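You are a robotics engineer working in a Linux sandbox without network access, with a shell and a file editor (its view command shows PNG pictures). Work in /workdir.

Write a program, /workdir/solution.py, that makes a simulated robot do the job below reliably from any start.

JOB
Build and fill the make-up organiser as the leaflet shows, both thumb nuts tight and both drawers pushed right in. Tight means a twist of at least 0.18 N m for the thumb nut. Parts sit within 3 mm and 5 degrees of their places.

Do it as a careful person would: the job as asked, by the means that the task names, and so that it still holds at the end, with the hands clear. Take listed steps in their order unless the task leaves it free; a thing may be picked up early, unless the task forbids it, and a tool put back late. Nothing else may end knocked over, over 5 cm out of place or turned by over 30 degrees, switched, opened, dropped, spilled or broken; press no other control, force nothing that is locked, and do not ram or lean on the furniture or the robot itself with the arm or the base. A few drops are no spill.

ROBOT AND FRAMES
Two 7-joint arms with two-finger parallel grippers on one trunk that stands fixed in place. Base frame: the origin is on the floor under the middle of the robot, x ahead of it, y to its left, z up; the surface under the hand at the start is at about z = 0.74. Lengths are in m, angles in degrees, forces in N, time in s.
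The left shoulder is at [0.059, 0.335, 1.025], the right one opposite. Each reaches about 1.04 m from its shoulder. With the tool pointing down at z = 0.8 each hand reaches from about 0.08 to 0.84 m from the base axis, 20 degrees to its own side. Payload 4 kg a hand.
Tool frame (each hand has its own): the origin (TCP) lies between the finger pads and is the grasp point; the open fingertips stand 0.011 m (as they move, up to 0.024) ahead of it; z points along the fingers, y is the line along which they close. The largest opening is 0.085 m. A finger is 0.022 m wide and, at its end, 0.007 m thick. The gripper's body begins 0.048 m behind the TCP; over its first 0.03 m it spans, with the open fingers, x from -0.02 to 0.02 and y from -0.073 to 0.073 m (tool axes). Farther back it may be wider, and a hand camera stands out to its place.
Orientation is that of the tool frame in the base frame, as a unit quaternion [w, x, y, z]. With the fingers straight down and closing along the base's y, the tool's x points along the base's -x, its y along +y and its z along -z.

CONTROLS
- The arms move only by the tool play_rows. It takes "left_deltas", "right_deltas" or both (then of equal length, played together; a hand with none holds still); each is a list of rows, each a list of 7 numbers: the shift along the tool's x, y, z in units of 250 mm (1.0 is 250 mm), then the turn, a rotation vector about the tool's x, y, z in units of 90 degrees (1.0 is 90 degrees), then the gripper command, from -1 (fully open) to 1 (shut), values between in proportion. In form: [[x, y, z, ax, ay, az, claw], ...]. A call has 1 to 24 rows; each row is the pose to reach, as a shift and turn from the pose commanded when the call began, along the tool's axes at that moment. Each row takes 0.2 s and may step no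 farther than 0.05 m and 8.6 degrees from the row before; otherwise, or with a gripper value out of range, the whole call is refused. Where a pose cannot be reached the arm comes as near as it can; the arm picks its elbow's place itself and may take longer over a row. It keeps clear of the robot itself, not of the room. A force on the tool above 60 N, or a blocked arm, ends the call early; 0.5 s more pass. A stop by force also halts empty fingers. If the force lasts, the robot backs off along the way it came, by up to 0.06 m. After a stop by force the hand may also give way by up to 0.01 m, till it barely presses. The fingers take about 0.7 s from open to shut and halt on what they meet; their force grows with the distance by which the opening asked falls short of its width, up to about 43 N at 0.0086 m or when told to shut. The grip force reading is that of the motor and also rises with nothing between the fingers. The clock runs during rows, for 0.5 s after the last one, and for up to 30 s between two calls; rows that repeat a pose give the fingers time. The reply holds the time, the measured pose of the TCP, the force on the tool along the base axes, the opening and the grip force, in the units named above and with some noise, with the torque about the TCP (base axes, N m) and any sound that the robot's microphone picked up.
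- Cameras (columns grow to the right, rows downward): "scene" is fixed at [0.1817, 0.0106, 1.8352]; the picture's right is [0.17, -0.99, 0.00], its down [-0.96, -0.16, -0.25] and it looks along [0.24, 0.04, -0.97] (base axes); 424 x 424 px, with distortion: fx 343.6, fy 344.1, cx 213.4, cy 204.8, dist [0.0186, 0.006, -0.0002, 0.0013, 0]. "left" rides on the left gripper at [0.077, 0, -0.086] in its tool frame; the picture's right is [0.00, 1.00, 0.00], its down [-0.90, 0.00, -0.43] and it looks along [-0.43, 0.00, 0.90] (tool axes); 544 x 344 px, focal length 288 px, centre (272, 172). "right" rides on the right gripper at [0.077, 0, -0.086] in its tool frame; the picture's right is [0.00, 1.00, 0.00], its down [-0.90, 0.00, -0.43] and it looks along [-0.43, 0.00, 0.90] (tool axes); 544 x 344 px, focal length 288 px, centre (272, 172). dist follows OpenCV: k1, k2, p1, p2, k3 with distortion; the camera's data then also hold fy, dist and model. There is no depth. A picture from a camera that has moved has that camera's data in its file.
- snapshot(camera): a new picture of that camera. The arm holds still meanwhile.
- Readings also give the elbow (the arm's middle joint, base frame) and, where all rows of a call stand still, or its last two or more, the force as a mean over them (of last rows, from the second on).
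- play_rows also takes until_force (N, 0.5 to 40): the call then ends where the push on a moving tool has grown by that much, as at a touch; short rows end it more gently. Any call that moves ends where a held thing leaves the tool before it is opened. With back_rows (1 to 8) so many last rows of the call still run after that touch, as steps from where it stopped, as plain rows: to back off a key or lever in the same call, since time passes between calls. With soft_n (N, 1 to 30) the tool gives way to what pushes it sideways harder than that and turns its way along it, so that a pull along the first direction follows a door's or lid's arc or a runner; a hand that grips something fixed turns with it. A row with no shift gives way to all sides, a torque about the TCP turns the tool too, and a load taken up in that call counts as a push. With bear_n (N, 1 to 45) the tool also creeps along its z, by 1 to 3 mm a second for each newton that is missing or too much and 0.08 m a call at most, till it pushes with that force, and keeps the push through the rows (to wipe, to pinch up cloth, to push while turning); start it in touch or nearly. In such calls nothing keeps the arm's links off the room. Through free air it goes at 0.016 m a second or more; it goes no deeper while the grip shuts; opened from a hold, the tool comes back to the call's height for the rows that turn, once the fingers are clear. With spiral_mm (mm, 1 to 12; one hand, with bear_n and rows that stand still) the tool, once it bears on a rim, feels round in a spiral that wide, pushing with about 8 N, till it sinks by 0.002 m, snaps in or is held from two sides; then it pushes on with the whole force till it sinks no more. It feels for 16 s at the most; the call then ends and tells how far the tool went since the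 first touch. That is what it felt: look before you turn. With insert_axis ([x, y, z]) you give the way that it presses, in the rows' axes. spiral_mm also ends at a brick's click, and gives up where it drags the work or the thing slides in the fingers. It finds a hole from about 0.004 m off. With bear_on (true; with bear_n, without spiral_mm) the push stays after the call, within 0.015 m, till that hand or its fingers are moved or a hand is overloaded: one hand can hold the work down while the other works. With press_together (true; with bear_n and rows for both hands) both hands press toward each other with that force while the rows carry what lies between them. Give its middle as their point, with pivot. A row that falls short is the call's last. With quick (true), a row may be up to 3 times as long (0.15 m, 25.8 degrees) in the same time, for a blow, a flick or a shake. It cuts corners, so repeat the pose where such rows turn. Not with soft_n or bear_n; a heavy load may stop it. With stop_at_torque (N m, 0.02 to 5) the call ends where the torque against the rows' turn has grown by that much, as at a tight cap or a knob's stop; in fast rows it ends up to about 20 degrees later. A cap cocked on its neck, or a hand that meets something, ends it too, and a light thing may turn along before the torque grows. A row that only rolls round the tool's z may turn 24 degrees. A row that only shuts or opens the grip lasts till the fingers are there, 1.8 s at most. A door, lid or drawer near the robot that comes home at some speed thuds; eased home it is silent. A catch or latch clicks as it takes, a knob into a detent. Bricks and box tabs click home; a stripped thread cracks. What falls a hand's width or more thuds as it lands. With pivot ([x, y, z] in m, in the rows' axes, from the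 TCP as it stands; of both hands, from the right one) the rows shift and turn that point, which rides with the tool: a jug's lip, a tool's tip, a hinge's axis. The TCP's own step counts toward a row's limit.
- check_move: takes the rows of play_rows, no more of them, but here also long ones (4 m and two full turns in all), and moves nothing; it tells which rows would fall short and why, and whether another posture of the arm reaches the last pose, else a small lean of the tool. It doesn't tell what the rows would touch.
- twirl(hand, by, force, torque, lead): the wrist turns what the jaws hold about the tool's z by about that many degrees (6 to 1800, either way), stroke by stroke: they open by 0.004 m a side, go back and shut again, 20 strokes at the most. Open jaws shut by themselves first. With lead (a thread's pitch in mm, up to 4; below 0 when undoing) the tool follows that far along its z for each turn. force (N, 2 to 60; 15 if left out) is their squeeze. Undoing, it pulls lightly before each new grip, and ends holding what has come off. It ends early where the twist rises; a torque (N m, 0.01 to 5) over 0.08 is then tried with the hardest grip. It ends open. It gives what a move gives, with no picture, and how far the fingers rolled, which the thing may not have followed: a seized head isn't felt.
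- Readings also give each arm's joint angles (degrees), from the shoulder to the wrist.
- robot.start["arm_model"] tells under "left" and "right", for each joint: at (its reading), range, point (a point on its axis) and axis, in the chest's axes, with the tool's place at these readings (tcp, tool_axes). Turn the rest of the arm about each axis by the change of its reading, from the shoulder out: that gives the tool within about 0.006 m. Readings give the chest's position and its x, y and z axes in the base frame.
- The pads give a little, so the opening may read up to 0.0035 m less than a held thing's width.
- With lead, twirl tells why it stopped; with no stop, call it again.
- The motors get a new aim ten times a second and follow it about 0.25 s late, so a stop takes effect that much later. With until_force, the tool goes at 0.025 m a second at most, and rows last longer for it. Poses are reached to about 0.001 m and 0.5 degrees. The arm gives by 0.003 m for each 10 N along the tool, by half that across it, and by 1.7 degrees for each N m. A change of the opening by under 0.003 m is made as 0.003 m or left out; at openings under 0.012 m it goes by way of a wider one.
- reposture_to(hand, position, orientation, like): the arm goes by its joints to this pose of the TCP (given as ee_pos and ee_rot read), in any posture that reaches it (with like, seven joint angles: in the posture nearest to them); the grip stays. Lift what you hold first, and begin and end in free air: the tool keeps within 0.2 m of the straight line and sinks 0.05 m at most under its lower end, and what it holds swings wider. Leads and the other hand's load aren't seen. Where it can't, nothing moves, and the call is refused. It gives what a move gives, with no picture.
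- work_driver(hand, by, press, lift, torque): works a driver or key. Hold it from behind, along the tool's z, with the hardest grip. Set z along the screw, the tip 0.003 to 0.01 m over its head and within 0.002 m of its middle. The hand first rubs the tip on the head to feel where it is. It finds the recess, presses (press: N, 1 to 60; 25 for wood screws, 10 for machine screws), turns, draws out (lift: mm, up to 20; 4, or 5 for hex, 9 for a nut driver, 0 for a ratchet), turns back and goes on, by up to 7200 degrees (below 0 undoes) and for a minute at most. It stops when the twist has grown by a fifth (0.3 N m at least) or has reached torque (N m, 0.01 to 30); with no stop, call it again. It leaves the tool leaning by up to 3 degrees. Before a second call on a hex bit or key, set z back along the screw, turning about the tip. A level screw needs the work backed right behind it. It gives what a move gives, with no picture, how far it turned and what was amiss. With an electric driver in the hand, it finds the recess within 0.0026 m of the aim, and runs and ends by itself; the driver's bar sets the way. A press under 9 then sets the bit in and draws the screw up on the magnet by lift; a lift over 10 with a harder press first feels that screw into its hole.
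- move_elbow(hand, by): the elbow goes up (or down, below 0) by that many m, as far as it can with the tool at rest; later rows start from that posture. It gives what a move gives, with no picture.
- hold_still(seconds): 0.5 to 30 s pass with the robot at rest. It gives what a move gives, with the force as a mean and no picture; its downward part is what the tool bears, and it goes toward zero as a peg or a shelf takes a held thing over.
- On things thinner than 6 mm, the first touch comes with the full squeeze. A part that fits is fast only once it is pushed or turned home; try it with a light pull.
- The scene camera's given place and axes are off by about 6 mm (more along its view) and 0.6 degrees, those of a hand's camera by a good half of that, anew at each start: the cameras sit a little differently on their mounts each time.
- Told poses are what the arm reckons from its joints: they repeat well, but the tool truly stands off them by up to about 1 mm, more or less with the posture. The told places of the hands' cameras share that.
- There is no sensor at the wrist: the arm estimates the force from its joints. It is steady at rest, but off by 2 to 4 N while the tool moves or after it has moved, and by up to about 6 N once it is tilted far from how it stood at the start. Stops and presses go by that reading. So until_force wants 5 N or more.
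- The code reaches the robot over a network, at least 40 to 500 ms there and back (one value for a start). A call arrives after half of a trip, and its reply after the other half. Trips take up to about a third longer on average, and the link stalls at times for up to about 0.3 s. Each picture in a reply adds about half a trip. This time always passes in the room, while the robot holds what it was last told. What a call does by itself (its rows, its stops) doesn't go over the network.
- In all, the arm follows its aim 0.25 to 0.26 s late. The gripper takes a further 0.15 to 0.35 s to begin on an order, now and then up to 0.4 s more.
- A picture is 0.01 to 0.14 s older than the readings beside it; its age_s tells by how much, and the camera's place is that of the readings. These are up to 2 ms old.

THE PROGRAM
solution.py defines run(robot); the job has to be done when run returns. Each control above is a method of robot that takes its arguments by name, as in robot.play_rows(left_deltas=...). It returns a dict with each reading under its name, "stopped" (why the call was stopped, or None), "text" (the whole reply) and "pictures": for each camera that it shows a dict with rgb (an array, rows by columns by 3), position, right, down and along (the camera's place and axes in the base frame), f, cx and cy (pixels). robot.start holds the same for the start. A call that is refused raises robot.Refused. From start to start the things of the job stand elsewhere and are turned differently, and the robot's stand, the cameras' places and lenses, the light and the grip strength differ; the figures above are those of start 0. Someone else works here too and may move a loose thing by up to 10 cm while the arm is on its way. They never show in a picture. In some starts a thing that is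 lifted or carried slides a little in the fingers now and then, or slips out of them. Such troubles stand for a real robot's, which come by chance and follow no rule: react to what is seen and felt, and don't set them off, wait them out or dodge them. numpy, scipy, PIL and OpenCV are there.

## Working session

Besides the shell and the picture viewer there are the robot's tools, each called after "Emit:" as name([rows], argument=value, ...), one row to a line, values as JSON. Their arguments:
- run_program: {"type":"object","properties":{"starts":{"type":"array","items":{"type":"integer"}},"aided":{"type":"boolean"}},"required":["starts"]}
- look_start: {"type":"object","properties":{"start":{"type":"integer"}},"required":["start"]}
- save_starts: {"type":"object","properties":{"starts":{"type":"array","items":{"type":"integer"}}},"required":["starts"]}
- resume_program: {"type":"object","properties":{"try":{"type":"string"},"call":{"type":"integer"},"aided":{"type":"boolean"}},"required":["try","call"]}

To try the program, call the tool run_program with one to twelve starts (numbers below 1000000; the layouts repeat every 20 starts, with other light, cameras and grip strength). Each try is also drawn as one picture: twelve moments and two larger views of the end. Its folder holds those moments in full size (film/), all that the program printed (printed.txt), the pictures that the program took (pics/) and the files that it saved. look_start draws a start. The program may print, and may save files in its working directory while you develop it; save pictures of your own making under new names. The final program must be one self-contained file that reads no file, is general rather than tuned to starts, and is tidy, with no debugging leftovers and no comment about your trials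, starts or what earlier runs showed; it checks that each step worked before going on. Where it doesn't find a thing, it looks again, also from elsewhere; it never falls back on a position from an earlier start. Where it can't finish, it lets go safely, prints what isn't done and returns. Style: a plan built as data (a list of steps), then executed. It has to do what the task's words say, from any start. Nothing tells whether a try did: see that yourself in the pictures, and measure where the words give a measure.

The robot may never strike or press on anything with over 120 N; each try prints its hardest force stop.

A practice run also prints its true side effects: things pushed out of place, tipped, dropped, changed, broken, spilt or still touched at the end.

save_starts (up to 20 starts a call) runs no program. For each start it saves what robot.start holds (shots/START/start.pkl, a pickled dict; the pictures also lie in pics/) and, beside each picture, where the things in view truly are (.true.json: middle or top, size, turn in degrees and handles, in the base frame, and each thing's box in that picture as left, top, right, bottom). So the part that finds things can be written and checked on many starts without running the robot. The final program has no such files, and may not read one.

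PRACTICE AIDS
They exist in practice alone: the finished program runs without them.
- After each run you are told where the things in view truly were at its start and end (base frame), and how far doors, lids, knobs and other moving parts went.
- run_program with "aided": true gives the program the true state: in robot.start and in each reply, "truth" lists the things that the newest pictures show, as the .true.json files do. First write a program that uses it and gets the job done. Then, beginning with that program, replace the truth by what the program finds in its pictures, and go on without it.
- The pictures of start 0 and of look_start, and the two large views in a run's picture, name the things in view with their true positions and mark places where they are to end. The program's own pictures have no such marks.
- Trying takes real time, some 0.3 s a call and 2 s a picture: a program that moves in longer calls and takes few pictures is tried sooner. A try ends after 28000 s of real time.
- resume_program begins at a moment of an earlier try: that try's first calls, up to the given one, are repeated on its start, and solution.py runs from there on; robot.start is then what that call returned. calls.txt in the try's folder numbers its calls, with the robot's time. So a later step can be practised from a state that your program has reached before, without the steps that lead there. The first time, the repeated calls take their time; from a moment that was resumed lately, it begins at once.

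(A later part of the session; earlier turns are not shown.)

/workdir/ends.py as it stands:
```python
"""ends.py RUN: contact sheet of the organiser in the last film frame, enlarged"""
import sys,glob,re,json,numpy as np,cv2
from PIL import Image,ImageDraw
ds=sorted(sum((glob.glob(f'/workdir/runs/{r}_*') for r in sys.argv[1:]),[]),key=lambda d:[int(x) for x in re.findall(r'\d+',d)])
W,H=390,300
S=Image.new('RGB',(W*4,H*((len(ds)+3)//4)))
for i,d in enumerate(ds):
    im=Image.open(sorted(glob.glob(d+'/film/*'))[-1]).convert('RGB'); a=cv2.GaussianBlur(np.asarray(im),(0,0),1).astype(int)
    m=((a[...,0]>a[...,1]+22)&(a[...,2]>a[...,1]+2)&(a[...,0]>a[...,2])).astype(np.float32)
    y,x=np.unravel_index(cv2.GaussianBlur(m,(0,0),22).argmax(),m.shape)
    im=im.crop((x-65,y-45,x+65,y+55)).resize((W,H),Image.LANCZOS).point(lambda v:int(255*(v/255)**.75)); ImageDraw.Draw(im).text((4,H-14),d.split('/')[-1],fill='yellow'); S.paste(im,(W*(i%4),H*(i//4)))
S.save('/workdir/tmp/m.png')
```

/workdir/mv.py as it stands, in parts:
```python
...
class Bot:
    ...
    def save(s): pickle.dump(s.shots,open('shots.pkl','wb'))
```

Emit:
run_program(starts=[124,127,128,129,130,132,133,134,136,137,138,140])

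```text
start 124: the program ran to its end; ended at 1850 s after 730 calls; force stops 0; side effects: none; picture: runs/046_start124/film.png
truly, at the start (base frame, m): organiser base middle [0.469, 0.204, 0.777], turned -83.0 degrees; stepped wall panel middle [0.561, 0.555, 0.789], turned -77.0 degrees; stepped wall panel middle [0.571, 0.514, 0.789], turned -77.0 degrees; stepped wall panel middle [0.58, 0.473, 0.789], turned -77.0 degrees; stepped wall panel middle [0.59, 0.433, 0.789], turned -77.0 degrees; slotted divider middle [0.436, -0.046, 0.785], turned -175.0 degrees; mirror panel middle [0.439, -0.09, 0.837], turned -175.0 degrees; deck board middle [0.298, 0.187, 0.753], turned -88.0 degrees; small drawer middle [0.319, 0.444, 0.759], turned -85.0 degrees; brush cup middle [0.454, -0.241, 0.789], turned -32.0 degrees; small drawer middle [0.337, 0.66, 0.759], turned 44.0 degrees; brush cup middle [0.576, -0.218, 0.789], turned -165.0 degrees; lipstick middle [0.231, -0.169, 0.781], turned -114.0 degrees; lipstick middle [0.376, -0.182, 0.781], turned -93.0 degrees; lipstick middle [0.329, -0.232, 0.781], turned -52.0 degrees; thumb nut middle [0.43, -0.149, 0.746], turned 4.0 degrees
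truly, at the end (base frame, m): organiser base middle [0.469, 0.204, 0.777], turned -83.0 degrees; stepped wall panel middle [0.455, 0.333, 0.79], turned -83.0 degrees; stepped wall panel middle [0.465, 0.247, 0.79], turned -83.0 degrees; stepped wall panel middle [0.476, 0.162, 0.79], turned -83.0 degrees; stepped wall panel middle [0.486, 0.076, 0.79], turned -83.0 degrees; slotted divider middle [0.478, 0.206, 0.794], turned -83.0 degrees; mirror panel middle [0.521, 0.211, 0.845], turned -83.0 degrees; deck board middle [0.439, 0.201, 0.799], turned -83.0 degrees; small drawer middle [0.449, 0.115, 0.775], turned -83.0 degrees; brush cup middle [0.489, 0.293, 0.805], turned -83.0 degrees; small drawer middle [0.428, 0.286, 0.775], turned -83.0 degrees; brush cup middle [0.511, 0.122, 0.805], turned 97.0 degrees; lipstick middle [0.435, 0.227, 0.789], turned -83.0 degrees; lipstick middle [0.438, 0.201, 0.789], turned -83.0 degrees; lipstick middle [0.442, 0.174, 0.789], turned 7.0 degrees; thumb nut middle [0.42, 0.351, 0.808], turned 34.0 degrees

start 127: the program ran to its end; ended at 1590 s after 659 calls; force stops 0; side effects: none; picture: runs/046_start127/film.png
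truly, at the start (base frame, m): organiser base middle [0.488, 0.0, 0.777], turned 93.0 degrees; stepped wall panel middle [0.525, 0.392, 0.789], turned -110.0 degrees; stepped wall panel middle [0.511, 0.353, 0.789], turned -110.0 degrees; stepped wall panel middle [0.497, 0.313, 0.789], turned -110.0 degrees; stepped wall panel middle [0.483, 0.274, 0.789], turned -110.0 degrees; slotted divider middle [0.415, -0.249, 0.785], turned 177.0 degrees; mirror panel middle [0.413, -0.293, 0.837], turned 177.0 degrees; deck board middle [0.32, -0.02, 0.753], turned -78.0 degrees; small drawer middle [0.343, 0.228, 0.759], turned 85.0 degrees; brush cup middle [0.382, -0.548, 0.789], turned 81.0 degrees; small drawer middle [0.321, 0.382, 0.759], turned 147.0 degrees; brush cup middle [0.495, -0.506, 0.789], turned 29.0 degrees; lipstick middle [0.271, -0.409, 0.781], turned -52.0 degrees; lipstick middle [0.477, -0.411, 0.781], turned -108.0 degrees; lipstick middle [0.404, -0.399, 0.781], turned -99.0 degrees; thumb nut middle [0.616, -0.334, 0.746], turned 163.0 degrees
truly, at the end (base frame, m): organiser base middle [0.488, 0.0, 0.777], turned 93.0 degrees; stepped wall panel middle [0.492, -0.128, 0.79], turned 93.0 degrees; stepped wall panel middle [0.489, -0.042, 0.79], turned 93.0 degrees; stepped wall panel middle [0.485, 0.043, 0.79], turned 93.0 degrees; stepped wall panel middle [0.481, 0.13, 0.79], turned 93.0 degrees; slotted divider middle [0.479, 0.0, 0.794], turned 93.0 degrees; mirror panel middle [0.436, -0.002, 0.845], turned 93.0 degrees; deck board middle [0.519, 0.002, 0.799], turned -87.0 degrees; small drawer middle [0.515, 0.088, 0.775], turned 93.0 degrees; brush cup middle [0.454, 0.085, 0.805], turned 93.0 degrees; small drawer middle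 [0.522, -0.085, 0.775], turned 93.0 degrees; brush cup middle [0.461, -0.086, 0.805], turned 93.0 degrees; lipstick middle [0.52, -0.025, 0.789], turned 3.0 degrees; lipstick middle [0.519, 0.002, 0.789], turned -88.0 degrees; lipstick middle [0.518, 0.029, 0.789], turned -87.0 degrees; thumb nut middle [0.526, -0.15, 0.808], turned 160.0 degrees

start 128: the program ran to its end; ended at 1656 s after 715 calls; force stops 0; side effects: none; picture: runs/046_start128/film.png
truly, at the start (base frame, m): organiser base middle [0.597, 0.068, 0.777], turned -103.0 degrees; stepped wall panel middle [0.614, 0.44, 0.789], turned -102.0 degrees; stepped wall panel middle [0.605, 0.399, 0.789], turned -102.0 degrees; stepped wall panel middle [0.596, 0.358, 0.789], turned -102.0 degrees; stepped wall panel middle [0.587, 0.317, 0.789], turned -102.0 degrees; slotted divider middle [0.558, -0.189, 0.785], turned 179.0 degrees; mirror panel middle [0.557, -0.233, 0.837], turned 179.0 degrees; deck board middle [0.432, 0.019, 0.753], turned -91.0 degrees; small drawer middle [0.422, 0.268, 0.759], turned -125.0 degrees; brush cup middle [0.575, -0.341, 0.789], turned -66.0 degrees; small drawer middle [0.452, 0.448, 0.759], turned -159.0 degrees; brush cup middle [0.416, -0.341, 0.789], turned 177.0 degrees; lipstick middle [0.453, -0.414, 0.781], turned -87.0 degrees; lipstick middle [0.514, -0.286, 0.781], turned -100.0 degrees; lipstick middle [0.496, -0.328, 0.781], turned -101.0 degrees; thumb nut middle [0.435, -0.288, 0.746], turned 8.0 degrees
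truly, at the end (base frame, m): organiser base middle [0.597, 0.068, 0.777], turned -103.0 degrees; stepped wall panel middle [0.628, 0.193, 0.79], turned -103.0 degrees; stepped wall panel middle [0.609, 0.109, 0.79], turned -103.0 degrees; stepped wall panel middle [0.589, 0.026, 0.79], turned -103.0 degrees; stepped wall panel middle [0.569, -0.058, 0.79], turned -103.0 degrees; slotted divider middle [0.606, 0.065, 0.794], turned 77.0 degrees; mirror panel middle [0.648, 0.056, 0.845], turned -103.0 degrees; deck board middle [0.568, 0.074, 0.799], turned -103.0 degrees; small drawer middle [0.548, -0.01, 0.775], turned -103.0 degrees; brush cup middle [0.647, 0.144, 0.805], turned -103.0 degrees; small drawer middle [0.587, 0.158, 0.775], turned -103.0 degrees; brush cup middle [0.608, -0.022, 0.805], turned -103.0 degrees; lipstick middle [0.573, 0.1, 0.789], turned -13.0 degrees; lipstick middle [0.568, 0.075, 0.789], turned -103.0 degrees; lipstick middle [0.562, 0.049, 0.789], turned -103.0 degrees; thumb nut middle [0.602, 0.223, 0.808], turned 19.0 degrees

start 129: the program ran to its end; ended at 1594 s after 677 calls; force stops 0; side effects: none; picture: runs/046_start129/film.png
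truly, at the start (base frame, m): organiser base middle [0.514, 0.072, 0.777], turned -99.0 degrees; stepped wall panel middle [0.556, 0.425, 0.789], turned -83.0 degrees; stepped wall panel middle [0.562, 0.383, 0.789], turned -83.0 degrees; stepped wall panel middle [0.567, 0.342, 0.789], turned -83.0 degrees; stepped wall panel middle [0.573, 0.3, 0.789], turned -83.0 degrees; slotted divider middle [0.524, -0.152, 0.785], turned -179.0 degrees; mirror panel middle [0.525, -0.196, 0.837], turned -179.0 degrees; deck board middle [0.349, 0.09, 0.753], turned -87.0 degrees; small drawer middle [0.428, 0.401, 0.759], turned 113.0 degrees; brush cup middle [0.456, -0.468, 0.789], turned 26.0 degrees; small drawer middle [0.535, 0.518, 0.759], turned 78.0 degrees; brush cup middle [0.687, -0.276, 0.789], turned -29.0 degrees; lipstick middle [0.536, -0.373, 0.781], turned -95.0 degrees; lipstick middle [0.446, -0.254, 0.781], turned -100.0 degrees; lipstick middle [0.482, -0.31, 0.781], turned -85.0 degrees; thumb nut middle [0.313, -0.18, 0.746], turned 58.0 degrees
truly, at the end (base frame, m): organiser base middle [0.514, 0.072, 0.777], turned -99.0 degrees; stepped wall panel middle [0.535, 0.2, 0.79], turned -99.0 degrees; stepped wall panel middle [0.522, 0.115, 0.79], turned -99.0 degrees; stepped wall panel middle [0.509, 0.03, 0.79], turned -99.0 degrees; stepped wall panel middle [0.496, -0.055, 0.79], turned -99.0 degrees; slotted divider middle [0.523, 0.071, 0.793], turned 81.0 degrees; mirror panel middle [0.566, 0.064, 0.845], turned -99.0 degrees; deck board middle [0.484, 0.077, 0.799], turned 81.0 degrees; small drawer middle [0.471, -0.008, 0.775], turned -99.0 degrees; brush cup middle [0.558, 0.152, 0.805], turned 81.0 degrees; small drawer middle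 [0.497, 0.162, 0.775], turned -99.0 degrees; brush cup middle [0.531, -0.017, 0.805], turned 82.0 degrees; lipstick middle [0.488, 0.104, 0.789], turned -9.0 degrees; lipstick middle [0.484, 0.077, 0.789], turned -99.0 degrees; lipstick middle [0.48, 0.051, 0.789], turned -9.0 degrees; thumb nut middle [0.507, 0.227, 0.808], turned 90.0 degrees

start 130: the program ran to its end; ended at 1457 s after 717 calls; force stops 0; side effects: none; picture: runs/046_start130/film.png
truly, at the start (base frame, m): organiser base middle [0.574, 0.107, 0.777], turned -93.0 degrees; stepped wall panel middle [0.621, 0.508, 0.789], turned -90.0 degrees; stepped wall panel middle [0.621, 0.466, 0.789], turned -90.0 degrees; stepped wall panel middle [0.621, 0.424, 0.789], turned -90.0 degrees; stepped wall panel middle [0.621, 0.382, 0.789], turned -90.0 degrees; slotted divider middle [0.545, -0.114, 0.785], turned -180.0 degrees; mirror panel middle [0.545, -0.158, 0.837], turned -180.0 degrees; deck board middle [0.397, 0.192, 0.753], turned -91.0 degrees; small drawer middle [0.496, 0.389, 0.759], turned -109.0 degrees; brush cup middle [0.423, -0.332, 0.789], turned 178.0 degrees; small drawer middle [0.61, 0.617, 0.759], turned -54.0 degrees; brush cup middle [0.566, -0.238, 0.789], turned 51.0 degrees; lipstick middle [0.509, -0.337, 0.781], turned -111.0 degrees; lipstick middle [0.369, -0.154, 0.781], turned -56.0 degrees; lipstick middle [0.572, -0.307, 0.781], turned -94.0 degrees; thumb nut middle [0.419, -0.229, 0.746], turned -75.0 degrees
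truly, at the end (base frame, m): organiser base middle [0.574, 0.107, 0.777], turned -93.0 degrees; stepped wall panel middle [0.582, 0.235, 0.79], turned -93.0 degrees; stepped wall panel middle [0.578, 0.149, 0.79], turned -93.0 degrees; stepped wall panel middle [0.573, 0.064, 0.79], turned -93.0 degrees; stepped wall panel middle [0.569, -0.022, 0.79], turned -93.0 degrees; slotted divider middle [0.583, 0.106, 0.794], turned -93.0 degrees; mirror panel middle [0.626, 0.104, 0.845], turned -93.0 degrees; deck board middle [0.543, 0.108, 0.799], turned -93.0 degrees; small drawer middle [0.539, 0.022, 0.775], turned -93.0 degrees; brush cup middle [0.6, 0.019, 0.805], turned -93.0 degrees; small drawer middle [0.548, 0.194, 0.775], turned -93.0 degrees; brush cup middle [0.61, 0.19, 0.805], turned 87.0 degrees; lipstick middle [0.545, 0.135, 0.789], turned -3.0 degrees; lipstick middle [0.543, 0.108, 0.789], turned -3.0 degrees; lipstick middle [0.542, 0.081, 0.789], turned -93.0 degrees; thumb nut middle [0.535, -0.044, 0.808], turned -72.0 degrees

start 132: the program ran to its end; ended at 1741 s after 739 calls; force stops 0; side effects: none; picture: runs/046_start132/film.png
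truly, at the start (base frame, m): organiser base middle [0.596, 0.194, 0.777], turned -89.0 degrees; stepped wall panel middle [0.633, 0.535, 0.789], turned -84.0 degrees; stepped wall panel middle [0.637, 0.493, 0.789], turned -84.0 degrees; stepped wall panel middle [0.641, 0.451, 0.789], turned -84.0 degrees; stepped wall panel middle [0.645, 0.409, 0.789], turned -84.0 degrees; slotted divider middle [0.578, -0.072, 0.785], turned 175.0 degrees; mirror panel middle [0.574, -0.115, 0.837], turned 175.0 degrees; deck board middle [0.339, 0.132, 0.753], turned -95.0 degrees; small drawer middle [0.413, 0.376, 0.759], turned 123.0 degrees; brush cup middle [0.457, 0.075, 0.789], turned -45.0 degrees; small drawer middle [0.6, 0.634, 0.759], turned -176.0 degrees; brush cup middle [0.552, -0.228, 0.789], turned -130.0 degrees; lipstick middle [0.403, -0.175, 0.781], turned -71.0 degrees; lipstick middle [0.449, -0.168, 0.781], turned -88.0 degrees; lipstick middle [0.437, -0.237, 0.781], turned -87.0 degrees; thumb nut middle [0.35, -0.172, 0.746], turned -14.0 degrees
truly, at the end (base frame, m): organiser base middle [0.596, 0.194, 0.777], turned -89.0 degrees; stepped wall panel middle [0.594, 0.323, 0.79], turned -89.0 degrees; stepped wall panel middle [0.596, 0.237, 0.79], turned -89.0 degrees; stepped wall panel middle [0.598, 0.151, 0.79], turned -89.0 degrees; stepped wall panel middle [0.6, 0.065, 0.79], turned -89.0 degrees; slotted divider middle [0.604, 0.194, 0.794], turned -89.0 degrees; mirror panel middle [0.648, 0.195, 0.845], turned -89.0 degrees; deck board middle [0.565, 0.194, 0.799], turned 91.0 degrees; small drawer middle [0.567, 0.107, 0.775], turned -89.0 degrees; brush cup middle [0.624, 0.281, 0.805], turned 91.0 degrees; small drawer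 middle [0.563, 0.279, 0.775], turned -89.0 degrees; brush cup middle [0.628, 0.109, 0.805], turned -89.0 degrees; lipstick middle [0.564, 0.221, 0.789], turned 1.0 degrees; lipstick middle [0.565, 0.194, 0.789], turned -89.0 degrees; lipstick middle [0.566, 0.167, 0.789], turned -89.0 degrees; thumb nut middle [0.562, 0.346, 0.808], turned 47.0 degrees

start 133: the program ran to its end; ended at 1494 s after 659 calls; force stops 0; side effects: none; picture: runs/046_start133/film.png
truly, at the start (base frame, m): organiser base middle [0.517, 0.116, 0.777], turned -83.0 degrees; stepped wall panel middle [0.57, 0.494, 0.789], turned -58.0 degrees; stepped wall panel middle [0.593, 0.458, 0.789], turned -58.0 degrees; stepped wall panel middle [0.615, 0.423, 0.789], turned -58.0 degrees; stepped wall panel middle [0.638, 0.387, 0.789], turned -58.0 degrees; slotted divider middle [0.5, -0.103, 0.785], turned -180.0 degrees; mirror panel middle [0.5, -0.147, 0.837], turned -180.0 degrees; deck board middle [0.345, 0.131, 0.753], turned -93.0 degrees; small drawer middle [0.35, 0.422, 0.759], turned -9.0 degrees; brush cup middle [0.544, -0.263, 0.789], turned 126.0 degrees; small drawer middle [0.433, 0.615, 0.759], turned -120.0 degrees; brush cup middle [0.54, -0.394, 0.789], turned -93.0 degrees; lipstick middle [0.408, -0.338, 0.781], turned -73.0 degrees; lipstick middle [0.439, -0.212, 0.781], turned -101.0 degrees; lipstick middle [0.442, -0.297, 0.781], turned -62.0 degrees; thumb nut middle [0.321, -0.155, 0.746], turned 128.0 degrees
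truly, at the end (base frame, m): organiser base middle [0.517, 0.116, 0.777], turned -83.0 degrees; stepped wall panel middle [0.502, 0.244, 0.79], turned -83.0 degrees; stepped wall panel middle [0.513, 0.159, 0.79], turned -83.0 degrees; stepped wall panel middle [0.523, 0.074, 0.79], turned -83.0 degrees; stepped wall panel middle [0.534, -0.012, 0.79], turned -83.0 degrees; slotted divider middle [0.525, 0.117, 0.794], turned 97.0 degrees; mirror panel middle [0.568, 0.122, 0.845], turned -83.0 degrees; deck board middle [0.486, 0.112, 0.799], turned -83.0 degrees; small drawer middle [0.497, 0.027, 0.775], turned -83.0 degrees; brush cup middle [0.558, 0.035, 0.805], turned 96.0 degrees; small drawer middle [0.476, 0.197, 0.775], turned -83.0 degrees; brush cup middle [0.537, 0.205, 0.805], turned -83.0 degrees; lipstick middle [0.483, 0.139, 0.789], turned 7.0 degrees; lipstick middle [0.486, 0.113, 0.789], turned -83.0 degrees; lipstick middle [0.489, 0.085, 0.789], turned 8.0 degrees; thumb nut middle [0.467, 0.263, 0.808], turned 158.0 degrees

start 134: the program ran to its end; ended at 1631 s after 732 calls; force stops 0; side effects: none; picture: runs/046_start134/film.png
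truly, at the start (base frame, m): organiser base middle [0.582, 0.089, 0.777], turned -89.0 degrees; stepped wall panel middle [0.642, 0.489, 0.789], turned -106.0 degrees; stepped wall panel middle [0.63, 0.448, 0.789], turned -106.0 degrees; stepped wall panel middle [0.619, 0.408, 0.789], turned -106.0 degrees; stepped wall panel middle [0.607, 0.368, 0.789], turned -106.0 degrees; slotted divider middle [0.557, -0.14, 0.785], turned 176.0 degrees; mirror panel middle [0.554, -0.184, 0.837], turned 176.0 degrees; deck board middle [0.413, 0.083, 0.753], turned -87.0 degrees; small drawer middle [0.464, 0.391, 0.759], turned 22.0 degrees; brush cup middle [0.544, -0.349, 0.789], turned 72.0 degrees; small drawer middle [0.417, 0.523, 0.759], turned 46.0 degrees; brush cup middle [0.827, -0.123, 0.789], turned 19.0 degrees; lipstick middle [0.452, -0.261, 0.781], turned -113.0 degrees; lipstick middle [0.577, -0.254, 0.781], turned -118.0 degrees; lipstick middle [0.621, -0.354, 0.781], turned -83.0 degrees; thumb nut middle [0.623, -0.257, 0.746], turned 125.0 degrees
truly, at the end (base frame, m): organiser base middle [0.582, 0.089, 0.777], turned -89.0 degrees; stepped wall panel middle [0.58, 0.218, 0.79], turned -89.0 degrees; stepped wall panel middle [0.582, 0.132, 0.79], turned -88.0 degrees; stepped wall panel middle [0.584, 0.046, 0.79], turned -89.0 degrees; stepped wall panel middle [0.586, -0.04, 0.79], turned -89.0 degrees; slotted divider middle [0.59, 0.089, 0.794], turned 91.0 degrees; mirror panel middle [0.634, 0.09, 0.845], turned -89.0 degrees; deck board middle [0.55, 0.088, 0.799], turned -89.0 degrees; small drawer middle [0.553, 0.002, 0.775], turned -89.0 degrees; brush cup middle [0.61, 0.176, 0.805], turned 91.0 degrees; small drawer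 middle [0.549, 0.174, 0.775], turned -89.0 degrees; brush cup middle [0.614, 0.003, 0.805], turned 91.0 degrees; lipstick middle [0.55, 0.115, 0.789], turned -88.0 degrees; lipstick middle [0.551, 0.088, 0.789], turned -89.0 degrees; lipstick middle [0.551, 0.061, 0.789], turned 1.0 degrees; thumb nut middle [0.547, 0.24, 0.808], turned 63.0 degrees

start 136: the program ran to its end; ended at 1918 s after 872 calls; force stops 0; side effects: none; picture: runs/046_start136/film.png
truly, at the start (base frame, m): organiser base middle [0.559, 0.081, 0.777], turned -95.0 degrees; stepped wall panel middle [0.658, 0.426, 0.789], turned -93.0 degrees; stepped wall panel middle [0.656, 0.384, 0.789], turned -93.0 degrees; stepped wall panel middle [0.654, 0.342, 0.789], turned -93.0 degrees; stepped wall panel middle [0.652, 0.3, 0.789], turned -93.0 degrees; slotted divider middle [0.504, -0.168, 0.785], turned -180.0 degrees; mirror panel middle [0.504, -0.212, 0.837], turned -180.0 degrees; deck board middle [0.413, 0.067, 0.753], turned -92.0 degrees; small drawer middle [0.391, 0.362, 0.759], turned 161.0 degrees; brush cup middle [0.71, -0.303, 0.789], turned 99.0 degrees; small drawer middle [0.457, 0.477, 0.759], turned -56.0 degrees; brush cup middle [0.391, -0.476, 0.789], turned 94.0 degrees; lipstick middle [0.542, -0.384, 0.781], turned -82.0 degrees; lipstick middle [0.51, -0.283, 0.781], turned -67.0 degrees; lipstick middle [0.559, -0.318, 0.781], turned -73.0 degrees; thumb nut middle [0.327, -0.215, 0.746], turned 175.0 degrees
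truly, at the end (base frame, m): organiser base middle [0.559, 0.081, 0.777], turned -95.0 degrees; stepped wall panel middle [0.572, 0.21, 0.79], turned -95.0 degrees; stepped wall panel middle [0.564, 0.124, 0.79], turned -95.0 degrees; stepped wall panel middle [0.557, 0.038, 0.79], turned -95.0 degrees; stepped wall panel middle [0.549, -0.047, 0.79], turned -95.0 degrees; slotted divider middle [0.568, 0.081, 0.793], turned 85.0 degrees; mirror panel middle [0.611, 0.077, 0.845], turned -95.0 degrees; deck board middle [0.529, 0.084, 0.799], turned -95.0 degrees; small drawer middle [0.521, -0.002, 0.775], turned -95.0 degrees; brush cup middle [0.582, -0.008, 0.805], turned 85.0 degrees; small drawer middle [0.536, 0.17, 0.775], turned -95.0 degrees; brush cup middle [0.597, 0.164, 0.805], turned 85.0 degrees; lipstick middle [0.531, 0.111, 0.789], turned -96.0 degrees; lipstick middle [0.529, 0.084, 0.789], turned -95.0 degrees; lipstick middle [0.526, 0.058, 0.789], turned -5.0 degrees; thumb nut middle [0.542, 0.236, 0.808], turned -160.0 degrees

start 137: the program ran to its end; ended at 1459 s after 684 calls; force stops 0; side effects: none; picture: runs/046_start137/film.png
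truly, at the start (base frame, m): organiser base middle [0.461, 0.042, 0.777], turned -93.0 degrees; stepped wall panel middle [0.487, 0.439, 0.789], turned -73.0 degrees; stepped wall panel middle [0.499, 0.399, 0.789], turned -73.0 degrees; stepped wall panel middle [0.511, 0.359, 0.789], turned -73.0 degrees; stepped wall panel middle [0.523, 0.319, 0.789], turned -73.0 degrees; slotted divider middle [0.349, -0.194, 0.785], turned 173.0 degrees; mirror panel middle [0.344, -0.238, 0.837], turned 173.0 degrees; deck board middle [0.25, 0.036, 0.753], turned -92.0 degrees; small drawer middle [0.284, 0.3, 0.759], turned 101.0 degrees; brush cup middle [0.389, -0.549, 0.789], turned -3.0 degrees; small drawer middle [0.332, 0.429, 0.759], turned -102.0 degrees; brush cup middle [0.556, -0.438, 0.789], turned -73.0 degrees; lipstick middle [0.465, -0.427, 0.781], turned -122.0 degrees; lipstick middle [0.267, -0.304, 0.781], turned -58.0 degrees; lipstick middle [0.4, -0.325, 0.781], turned -74.0 degrees; thumb nut middle [0.271, -0.379, 0.746], turned 180.0 degrees
truly, at the end (base frame, m): organiser base middle [0.461, 0.042, 0.777], turned -93.0 degrees; stepped wall panel middle [0.47, 0.171, 0.79], turned -93.0 degrees; stepped wall panel middle [0.465, 0.085, 0.79], turned -93.0 degrees; stepped wall panel middle [0.46, 0.0, 0.79], turned -93.0 degrees; stepped wall panel middle [0.455, -0.086, 0.79], turned -93.0 degrees; slotted divider middle [0.469, 0.042, 0.794], turned 87.0 degrees; mirror panel middle [0.513, 0.04, 0.845], turned -93.0 degrees; deck board middle [0.43, 0.044, 0.799], turned -93.0 degrees; small drawer middle [0.426, -0.041, 0.775], turned -93.0 degrees; brush cup middle [0.496, 0.127, 0.805], turned 87.0 degrees; small drawer middle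 [0.435, 0.129, 0.775], turned -93.0 degrees; brush cup middle [0.487, -0.045, 0.805], turned -93.0 degrees; lipstick middle [0.432, 0.071, 0.789], turned -3.0 degrees; lipstick middle [0.43, 0.044, 0.789], turned -3.0 degrees; lipstick middle [0.429, 0.017, 0.789], turned -3.0 degrees; thumb nut middle [0.421, -0.108, 0.808], turned -97.0 degrees

start 138: the program ran to its end; ended at 1937 s after 705 calls; force stops 0; side effects: none; picture: runs/046_start138/film.png
truly, at the start (base frame, m): organiser base middle [0.568, 0.033, 0.777], turned -93.0 degrees; stepped wall panel middle [0.666, 0.434, 0.789], turned -89.0 degrees; stepped wall panel middle [0.667, 0.392, 0.789], turned -89.0 degrees; stepped wall panel middle [0.668, 0.35, 0.789], turned -89.0 degrees; stepped wall panel middle [0.669, 0.308, 0.789], turned -89.0 degrees; slotted divider middle [0.513, -0.197, 0.785], turned 173.0 degrees; mirror panel middle [0.508, -0.24, 0.837], turned 173.0 degrees; deck board middle [0.442, 0.038, 0.753], turned -90.0 degrees; small drawer middle [0.504, 0.314, 0.759], turned -85.0 degrees; brush cup middle [0.601, -0.327, 0.789], turned -78.0 degrees; small drawer middle [0.432, 0.462, 0.759], turned 18.0 degrees; brush cup middle [0.691, 0.051, 0.789], turned 81.0 degrees; lipstick middle [0.381, -0.304, 0.781], turned -76.0 degrees; lipstick middle [0.545, -0.362, 0.781], turned -120.0 degrees; lipstick middle [0.555, -0.403, 0.781], turned -75.0 degrees; thumb nut middle [0.441, -0.317, 0.746], turned 70.0 degrees
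truly, at the end (base frame, m): organiser base middle [0.568, 0.033, 0.777], turned -93.0 degrees; stepped wall panel middle [0.575, 0.162, 0.79], turned -93.0 degrees; stepped wall panel middle [0.571, 0.076, 0.79], turned -93.0 degrees; stepped wall panel middle [0.567, -0.01, 0.79], turned -93.0 degrees; stepped wall panel middle [0.563, -0.096, 0.79], turned -93.0 degrees; slotted divider middle [0.576, 0.032, 0.793], turned 87.0 degrees; mirror panel middle [0.62, 0.03, 0.845], turned -93.0 degrees; deck board middle [0.537, 0.034, 0.799], turned -93.0 degrees; small drawer middle [0.542, 0.12, 0.775], turned -93.0 degrees; brush cup middle [0.603, 0.117, 0.805], turned -93.0 degrees; small drawer middle [0.533, -0.052, 0.775], turned -93.0 degrees; brush cup middle [0.594, -0.055, 0.805], turned 87.0 degrees; lipstick middle [0.539, 0.062, 0.789], turned -3.0 degrees; lipstick middle [0.537, 0.035, 0.789], turned -93.0 degrees; lipstick middle [0.536, 0.008, 0.789], turned -3.0 degrees; thumb nut middle [0.544, 0.187, 0.808], turned 105.0 degrees

start 140: the program ran to its end; ended at 1782 s after 743 calls; force stops 0; side effects: none; picture: runs/046_start140/film.png
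truly, at the start (base frame, m): organiser base middle [0.516, 0.152, 0.777], turned -72.0 degrees; stepped wall panel middle [0.53, 0.519, 0.789], turned -92.0 degrees; stepped wall panel middle [0.528, 0.477, 0.789], turned -92.0 degrees; stepped wall panel middle [0.526, 0.435, 0.789], turned -92.0 degrees; stepped wall panel middle [0.525, 0.393, 0.789], turned -92.0 degrees; slotted divider middle [0.401, -0.083, 0.785], turned 174.0 degrees; mirror panel middle [0.397, -0.127, 0.837], turned 174.0 degrees; deck board middle [0.323, 0.13, 0.753], turned -89.0 degrees; small drawer middle [0.305, 0.366, 0.759], turned -179.0 degrees; brush cup middle [0.581, -0.343, 0.789], turned 154.0 degrees; small drawer middle [0.341, 0.492, 0.759], turned -13.0 degrees; brush cup middle [0.682, -0.169, 0.789], turned 88.0 degrees; lipstick middle [0.442, -0.344, 0.781], turned -57.0 degrees; lipstick middle [0.415, -0.219, 0.781], turned -77.0 degrees; lipstick middle [0.485, -0.287, 0.781], turned -112.0 degrees; thumb nut middle [0.292, -0.223, 0.746], turned -7.0 degrees
truly, at the end (base frame, m): organiser base middle [0.516, 0.152, 0.777], turned -72.0 degrees; stepped wall panel middle [0.478, 0.275, 0.79], turned -73.0 degrees; stepped wall panel middle [0.504, 0.193, 0.79], turned -73.0 degrees; stepped wall panel middle [0.53, 0.111, 0.79], turned -73.0 degrees; stepped wall panel middle [0.556, 0.029, 0.79], turned -73.0 degrees; slotted divider middle [0.524, 0.155, 0.794], turned -73.0 degrees; mirror panel middle [0.565, 0.167, 0.845], turned -73.0 degrees; deck board middle [0.486, 0.142, 0.799], turned 107.0 degrees; brush cup middle [0.57, 0.079, 0.805], turned 107.0 degrees; small drawer middle [0.461, 0.225, 0.775], turned -72.0 degrees; brush cup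 middle [0.519, 0.244, 0.805], turned 107.0 degrees; lipstick middle [0.478, 0.169, 0.789], turned 17.0 degrees; lipstick middle [0.486, 0.142, 0.789], turned 17.0 degrees; lipstick middle [0.495, 0.117, 0.789], turned -73.0 degrees; thumb nut middle [0.44, 0.288, 0.808], turned 34.0 degrees; thumb nut middle [0.532, -0.002, 0.808], turned -1.0 degrees
```

```bash
cd /workdir; cat ends2.py; python ends.py 046; cp tmp/m.png tmp/m1.png; wc -c runs/046_*/printed.txt | tail -13; ls runs/046_start124 runs/046_start124/film; grep -c twirl runs/046_*/calls.txt
```

```text
"""ends2.py RUN_startN...: the last pictures the program took"""
import sys,glob,re
from PIL import Image,ImageDraw
n=4; W,H=408,258
ds=sum((sorted(glob.glob(f'/workdir/runs/{r}')) for r in sys.argv[1:]),[])
S=Image.new('RGB',(W*n,H*len(ds)))
for i,d in enumerate(ds):
    ps=sorted(glob.glob(d+'/pics/*.png'),key=lambda p:int(re.findall(r'\d+',p.split('/')[-1])[0]))
    for j,p in enumerate(ps[-n:]):
        im=Image.open(p).convert('RGB').resize((W,H),Image.LANCZOS); ImageDraw.Draw(im).text((4,H-14),d.split('/')[-1]+' '+p.split('/')[-1],fill='yellow'); S.paste(im,(W*j,H*i))
S.save('/workdir/tmp/m.png')
0 runs/046_start124/printed.txt
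0 runs/046_start127/printed.txt
0 runs/046_start128/printed.txt
0 runs/046_start129/printed.txt
0 runs/046_start130/printed.txt
0 runs/046_start132/printed.txt
0 runs/046_start133/printed.txt
0 runs/046_start134/printed.txt
0 runs/046_start136/printed.txt
0 runs/046_start137/printed.txt
0 runs/046_start138/printed.txt
0 runs/046_start140/printed.txt
0 total
runs/046_start124:
calls.txt
film
film.png
pics
printed.txt
solution.py

runs/046_start124/film:
00_0s.png
01_38s.png
02_97s.png
03_169s.png
04_247s.png
05_382s.png
06_537s.png
07_892s.png
08_1093s.png
09_1284s.png
10_1584s.png
11_1850s.png
runs/046_start124/calls.txt:8
runs/046_start127/calls.txt:8
runs/046_start128/calls.txt:8
runs/046_start129/calls.txt:8
runs/046_start130/calls.txt:8
runs/046_start132/calls.txt:8
runs/046_start133/calls.txt:8
runs/046_start134/calls.txt:8
runs/046_start136/calls.txt:9
runs/046_start137/calls.txt:8
runs/046_start138/calls.txt:11
runs/046_start140/calls.txt:8
```

View /workdir/tmp/m1.png

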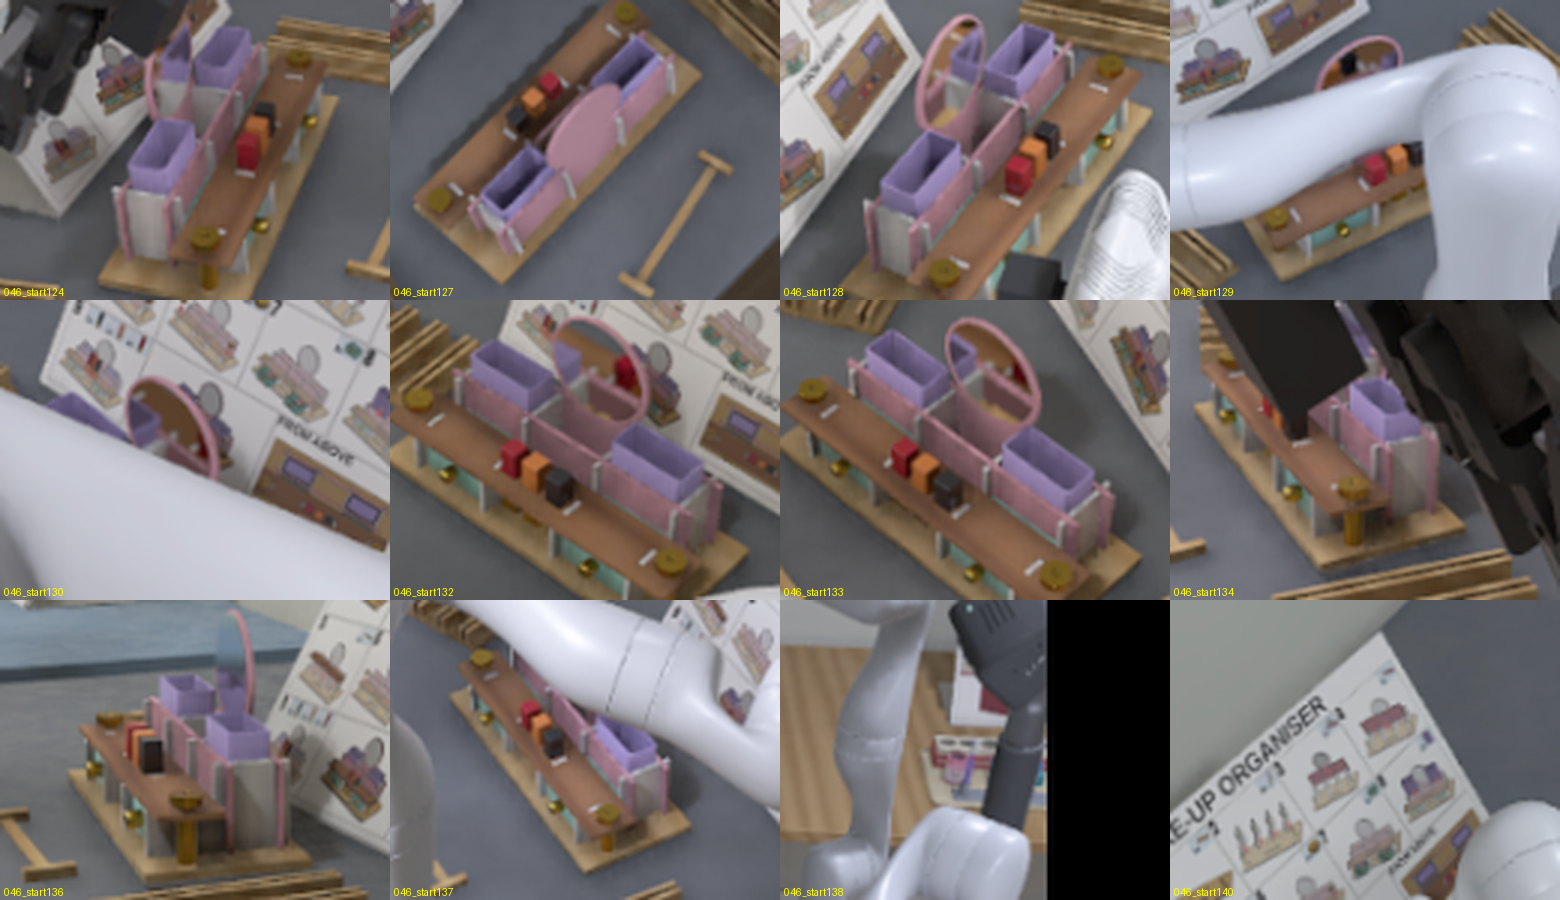

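```bash
cd /workdir && python ends2.py 046_start129 046_start130 046_start134 046_start138 046_start140; for s in 138 136 124; do echo $s; grep twirl -B1 runs/046_start$s/calls.txt | grep -v "^--" | awk '{printf "%s:%s:%s ", $1,$2,substr($4,1,4)}'; echo; done; sed -n '/def tighten/,/def slide/p' solution.py | head -3
```

```text
138
343:677.2:play 344:736.5:twir 347:739.5:play 348:799.1:twir 351:802.0:play 352:861.7:twir 355:864.6:play 356:876.9:twir 395:941.2:play 396:1000.7:twir 399:1003.6:play 400:1063.3:twir 403:1066.2:play 404:1126.2:twir 407:1129.0:play 408:1203.0:twir 411:1205.8:play 412:1270.3:twir 415:1273.2:play 416:1345.5:twir 419:1348.3:play 420:1362.6:twir 
136
382:678.4:play 383:738.5:twir 386:740.8:play 387:800.9:twir 390:803.2:play 391:862.2:twir 394:864.4:play 395:930.7:twir 398:933.0:play 399:944.8:twir 436:996.1:play 437:1055.5:twir 440:1057.8:play 441:1117.3:twir 444:1119.5:play 445:1179.3:twir 448:1181.5:play 449:1193.7:twir 
124
336:715.4:play 337:765.2:twir 340:768.5:play 341:829.2:twir 344:832.6:play 345:892.4:twir 348:895.7:play 349:911.8:twir 385:978.7:play 386:1029.7:twir 389:1033.1:play 390:1093.5:twir 393:1096.8:play 394:1156.7:twir 397:1160.0:play 398:1172.8:twir 
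    def tighten(self):
        """Spin the nut down till it is tight."""
        arm = self.arm
```

View /workdir/tmp/m.png

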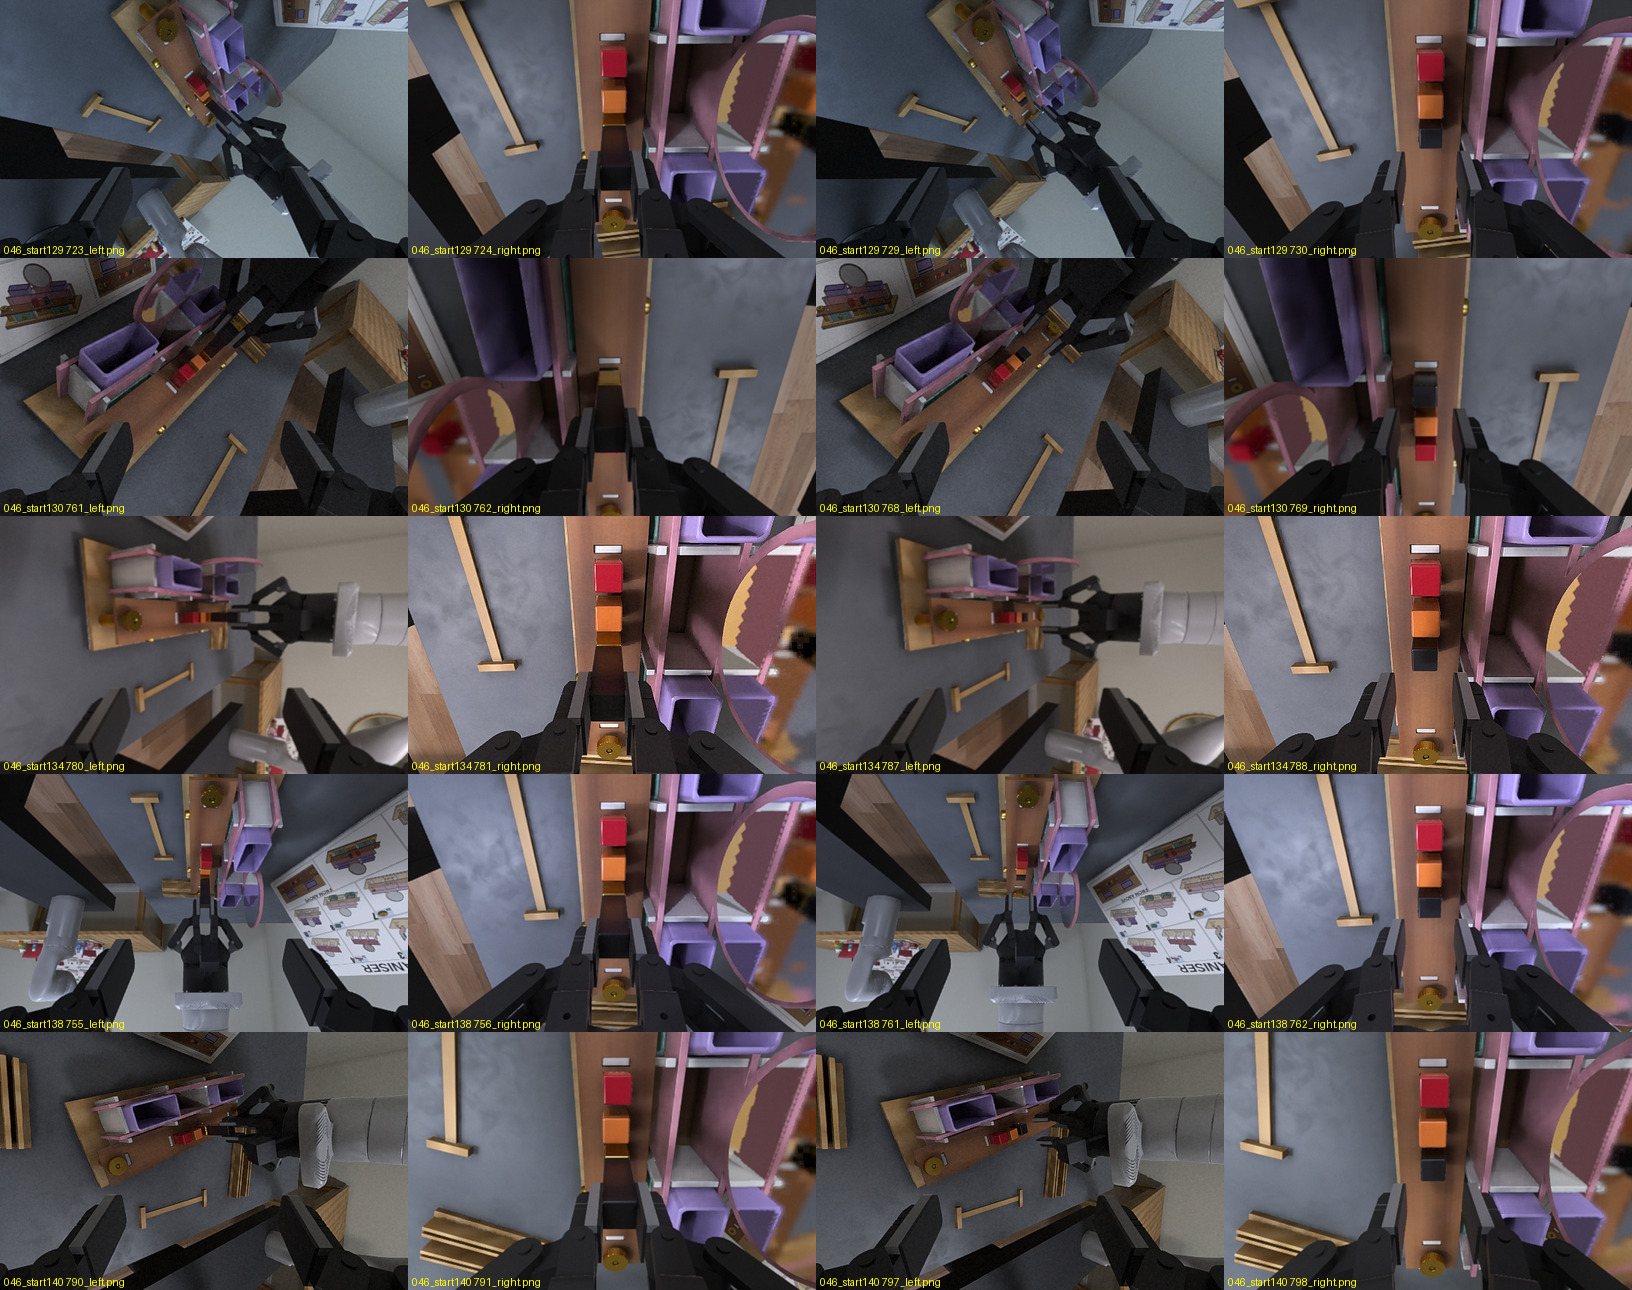

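```bash
cd /workdir && cat > t113.py <<'E'
import glob,re,sys
for d in sorted(glob.glob(f'/workdir/runs/{sys.argv[1]}_*')):
    C=[l.split() for l in open(d+'/calls.txt') if l[0].isdigit()]
    pics=sorted(int(re.findall(r'\d+',p.split('/')[-1])[0]) for p in glob.glob(d+'/pics/*.png'))[3:]
    k=0; out=[]; run=0; runs=[]
    for i,c in enumerate(C):
        if c[3]=='snapshot': k+=1
        if c[3]=='hold_still' and i+1<len(C) and C[i+1][3]!='snapshot': out.append('%s@%ss/pic%d'%(c[0],c[1],pics[k-1]))
        if c[3]=='snapshot':
            single=C[i-1][3]!='snapshot' and (i+1==len(C) or C[i+1][3]!='snapshot')
            if single: run+=1
            else:
                if run>5: runs.append('%dx..pic%d'%(run,pics[k-1]))
                run=0
    print(d[14:],len(C),'trouble:',out,'long looks:',runs)
E
python t113.py 046
```

```text
046_start124 730 trouble: ['549@1457.8s/pic602', '595@1558.1s/pic651'] long looks: ['21x..pic118', '13x..pic366', '8x..pic421', '8x..pic476', '12x..pic650']
046_start127 659 trouble: [] long looks: ['21x..pic112', '8x..pic419', '8x..pic477']
046_start128 715 trouble: [] long looks: ['21x..pic117', '8x..pic436', '15x..pic519']
046_start129 677 trouble: [] long looks: ['21x..pic113', '8x..pic432', '8x..pic490']
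046_start130 717 trouble: ['560@1206.8s/pic608'] long looks: ['21x..pic116', '8x..pic430', '8x..pic483', '12x..pic653']
046_start132 739 trouble: ['513@1319.2s/pic562'] long looks: ['21x..pic115', '8x..pic441', '8x..pic497', '15x..pic609']
046_start133 659 trouble: [] long looks: ['21x..pic117', '13x..pic363', '8x..pic417', '8x..pic472']
046_start134 732 trouble: [] long looks: ['21x..pic119', '14x..pic441', '8x..pic499', '8x..pic555']
046_start136 872 trouble: ['281@507.0s/pic316', '567@1375.7s/pic618', '646@1516.5s/pic701', '764@1730.3s/pic820'] long looks: ['21x..pic114', '11x..pic362', '9x..pic471', '8x..pic524', '28x..pic726', '15x..pic888']
046_start137 684 trouble: [] long looks: ['21x..pic110', '14x..pic363', '12x..pic441', '8x..pic493']
046_start138 705 trouble: [] long looks: ['21x..pic110', '8x..pic428', '11x..pic497']
046_start140 743 trouble: ['638@1581.3s/pic692'] long looks: ['21x..pic115', '8x..pic442', '8x..pic497', '15x..pic756']
```

```bash
cd /workdir && cat > t114.py <<'E'
import sys,glob,re
from PIL import Image,ImageDraw
rows=[a.split(':') for a in sys.argv[1:]]; W,H=272,172; n=6
num=lambda p:int(re.findall(r'\d+',p.split('/')[-1])[0])
S=Image.new('RGB',(W*n,H*len(rows)))
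for i,(d,a) in enumerate(rows):
    ps=[p for p in sorted(glob.glob(f'/workdir/runs/{d}/pics/*.png'),key=num) if num(p)>=int(a)][:n]
    for j,p in enumerate(ps):
        im=Image.open(p).convert('RGB').resize((W,H),Image.LANCZOS); ImageDraw.Draw(im).text((4,H-14),d[9:]+' '+p.split('/')[-1],fill='yellow'); S.paste(im,(W*j,H*i))
S.save('/workdir/tmp/m.png')
E
python t114.py 046_start124:602 046_start124:651 046_start130:608 046_start132:562 046_start136:316 046_start136:618 046_start136:701 046_start136:820 046_start140:692
```

```text
(no output)
```

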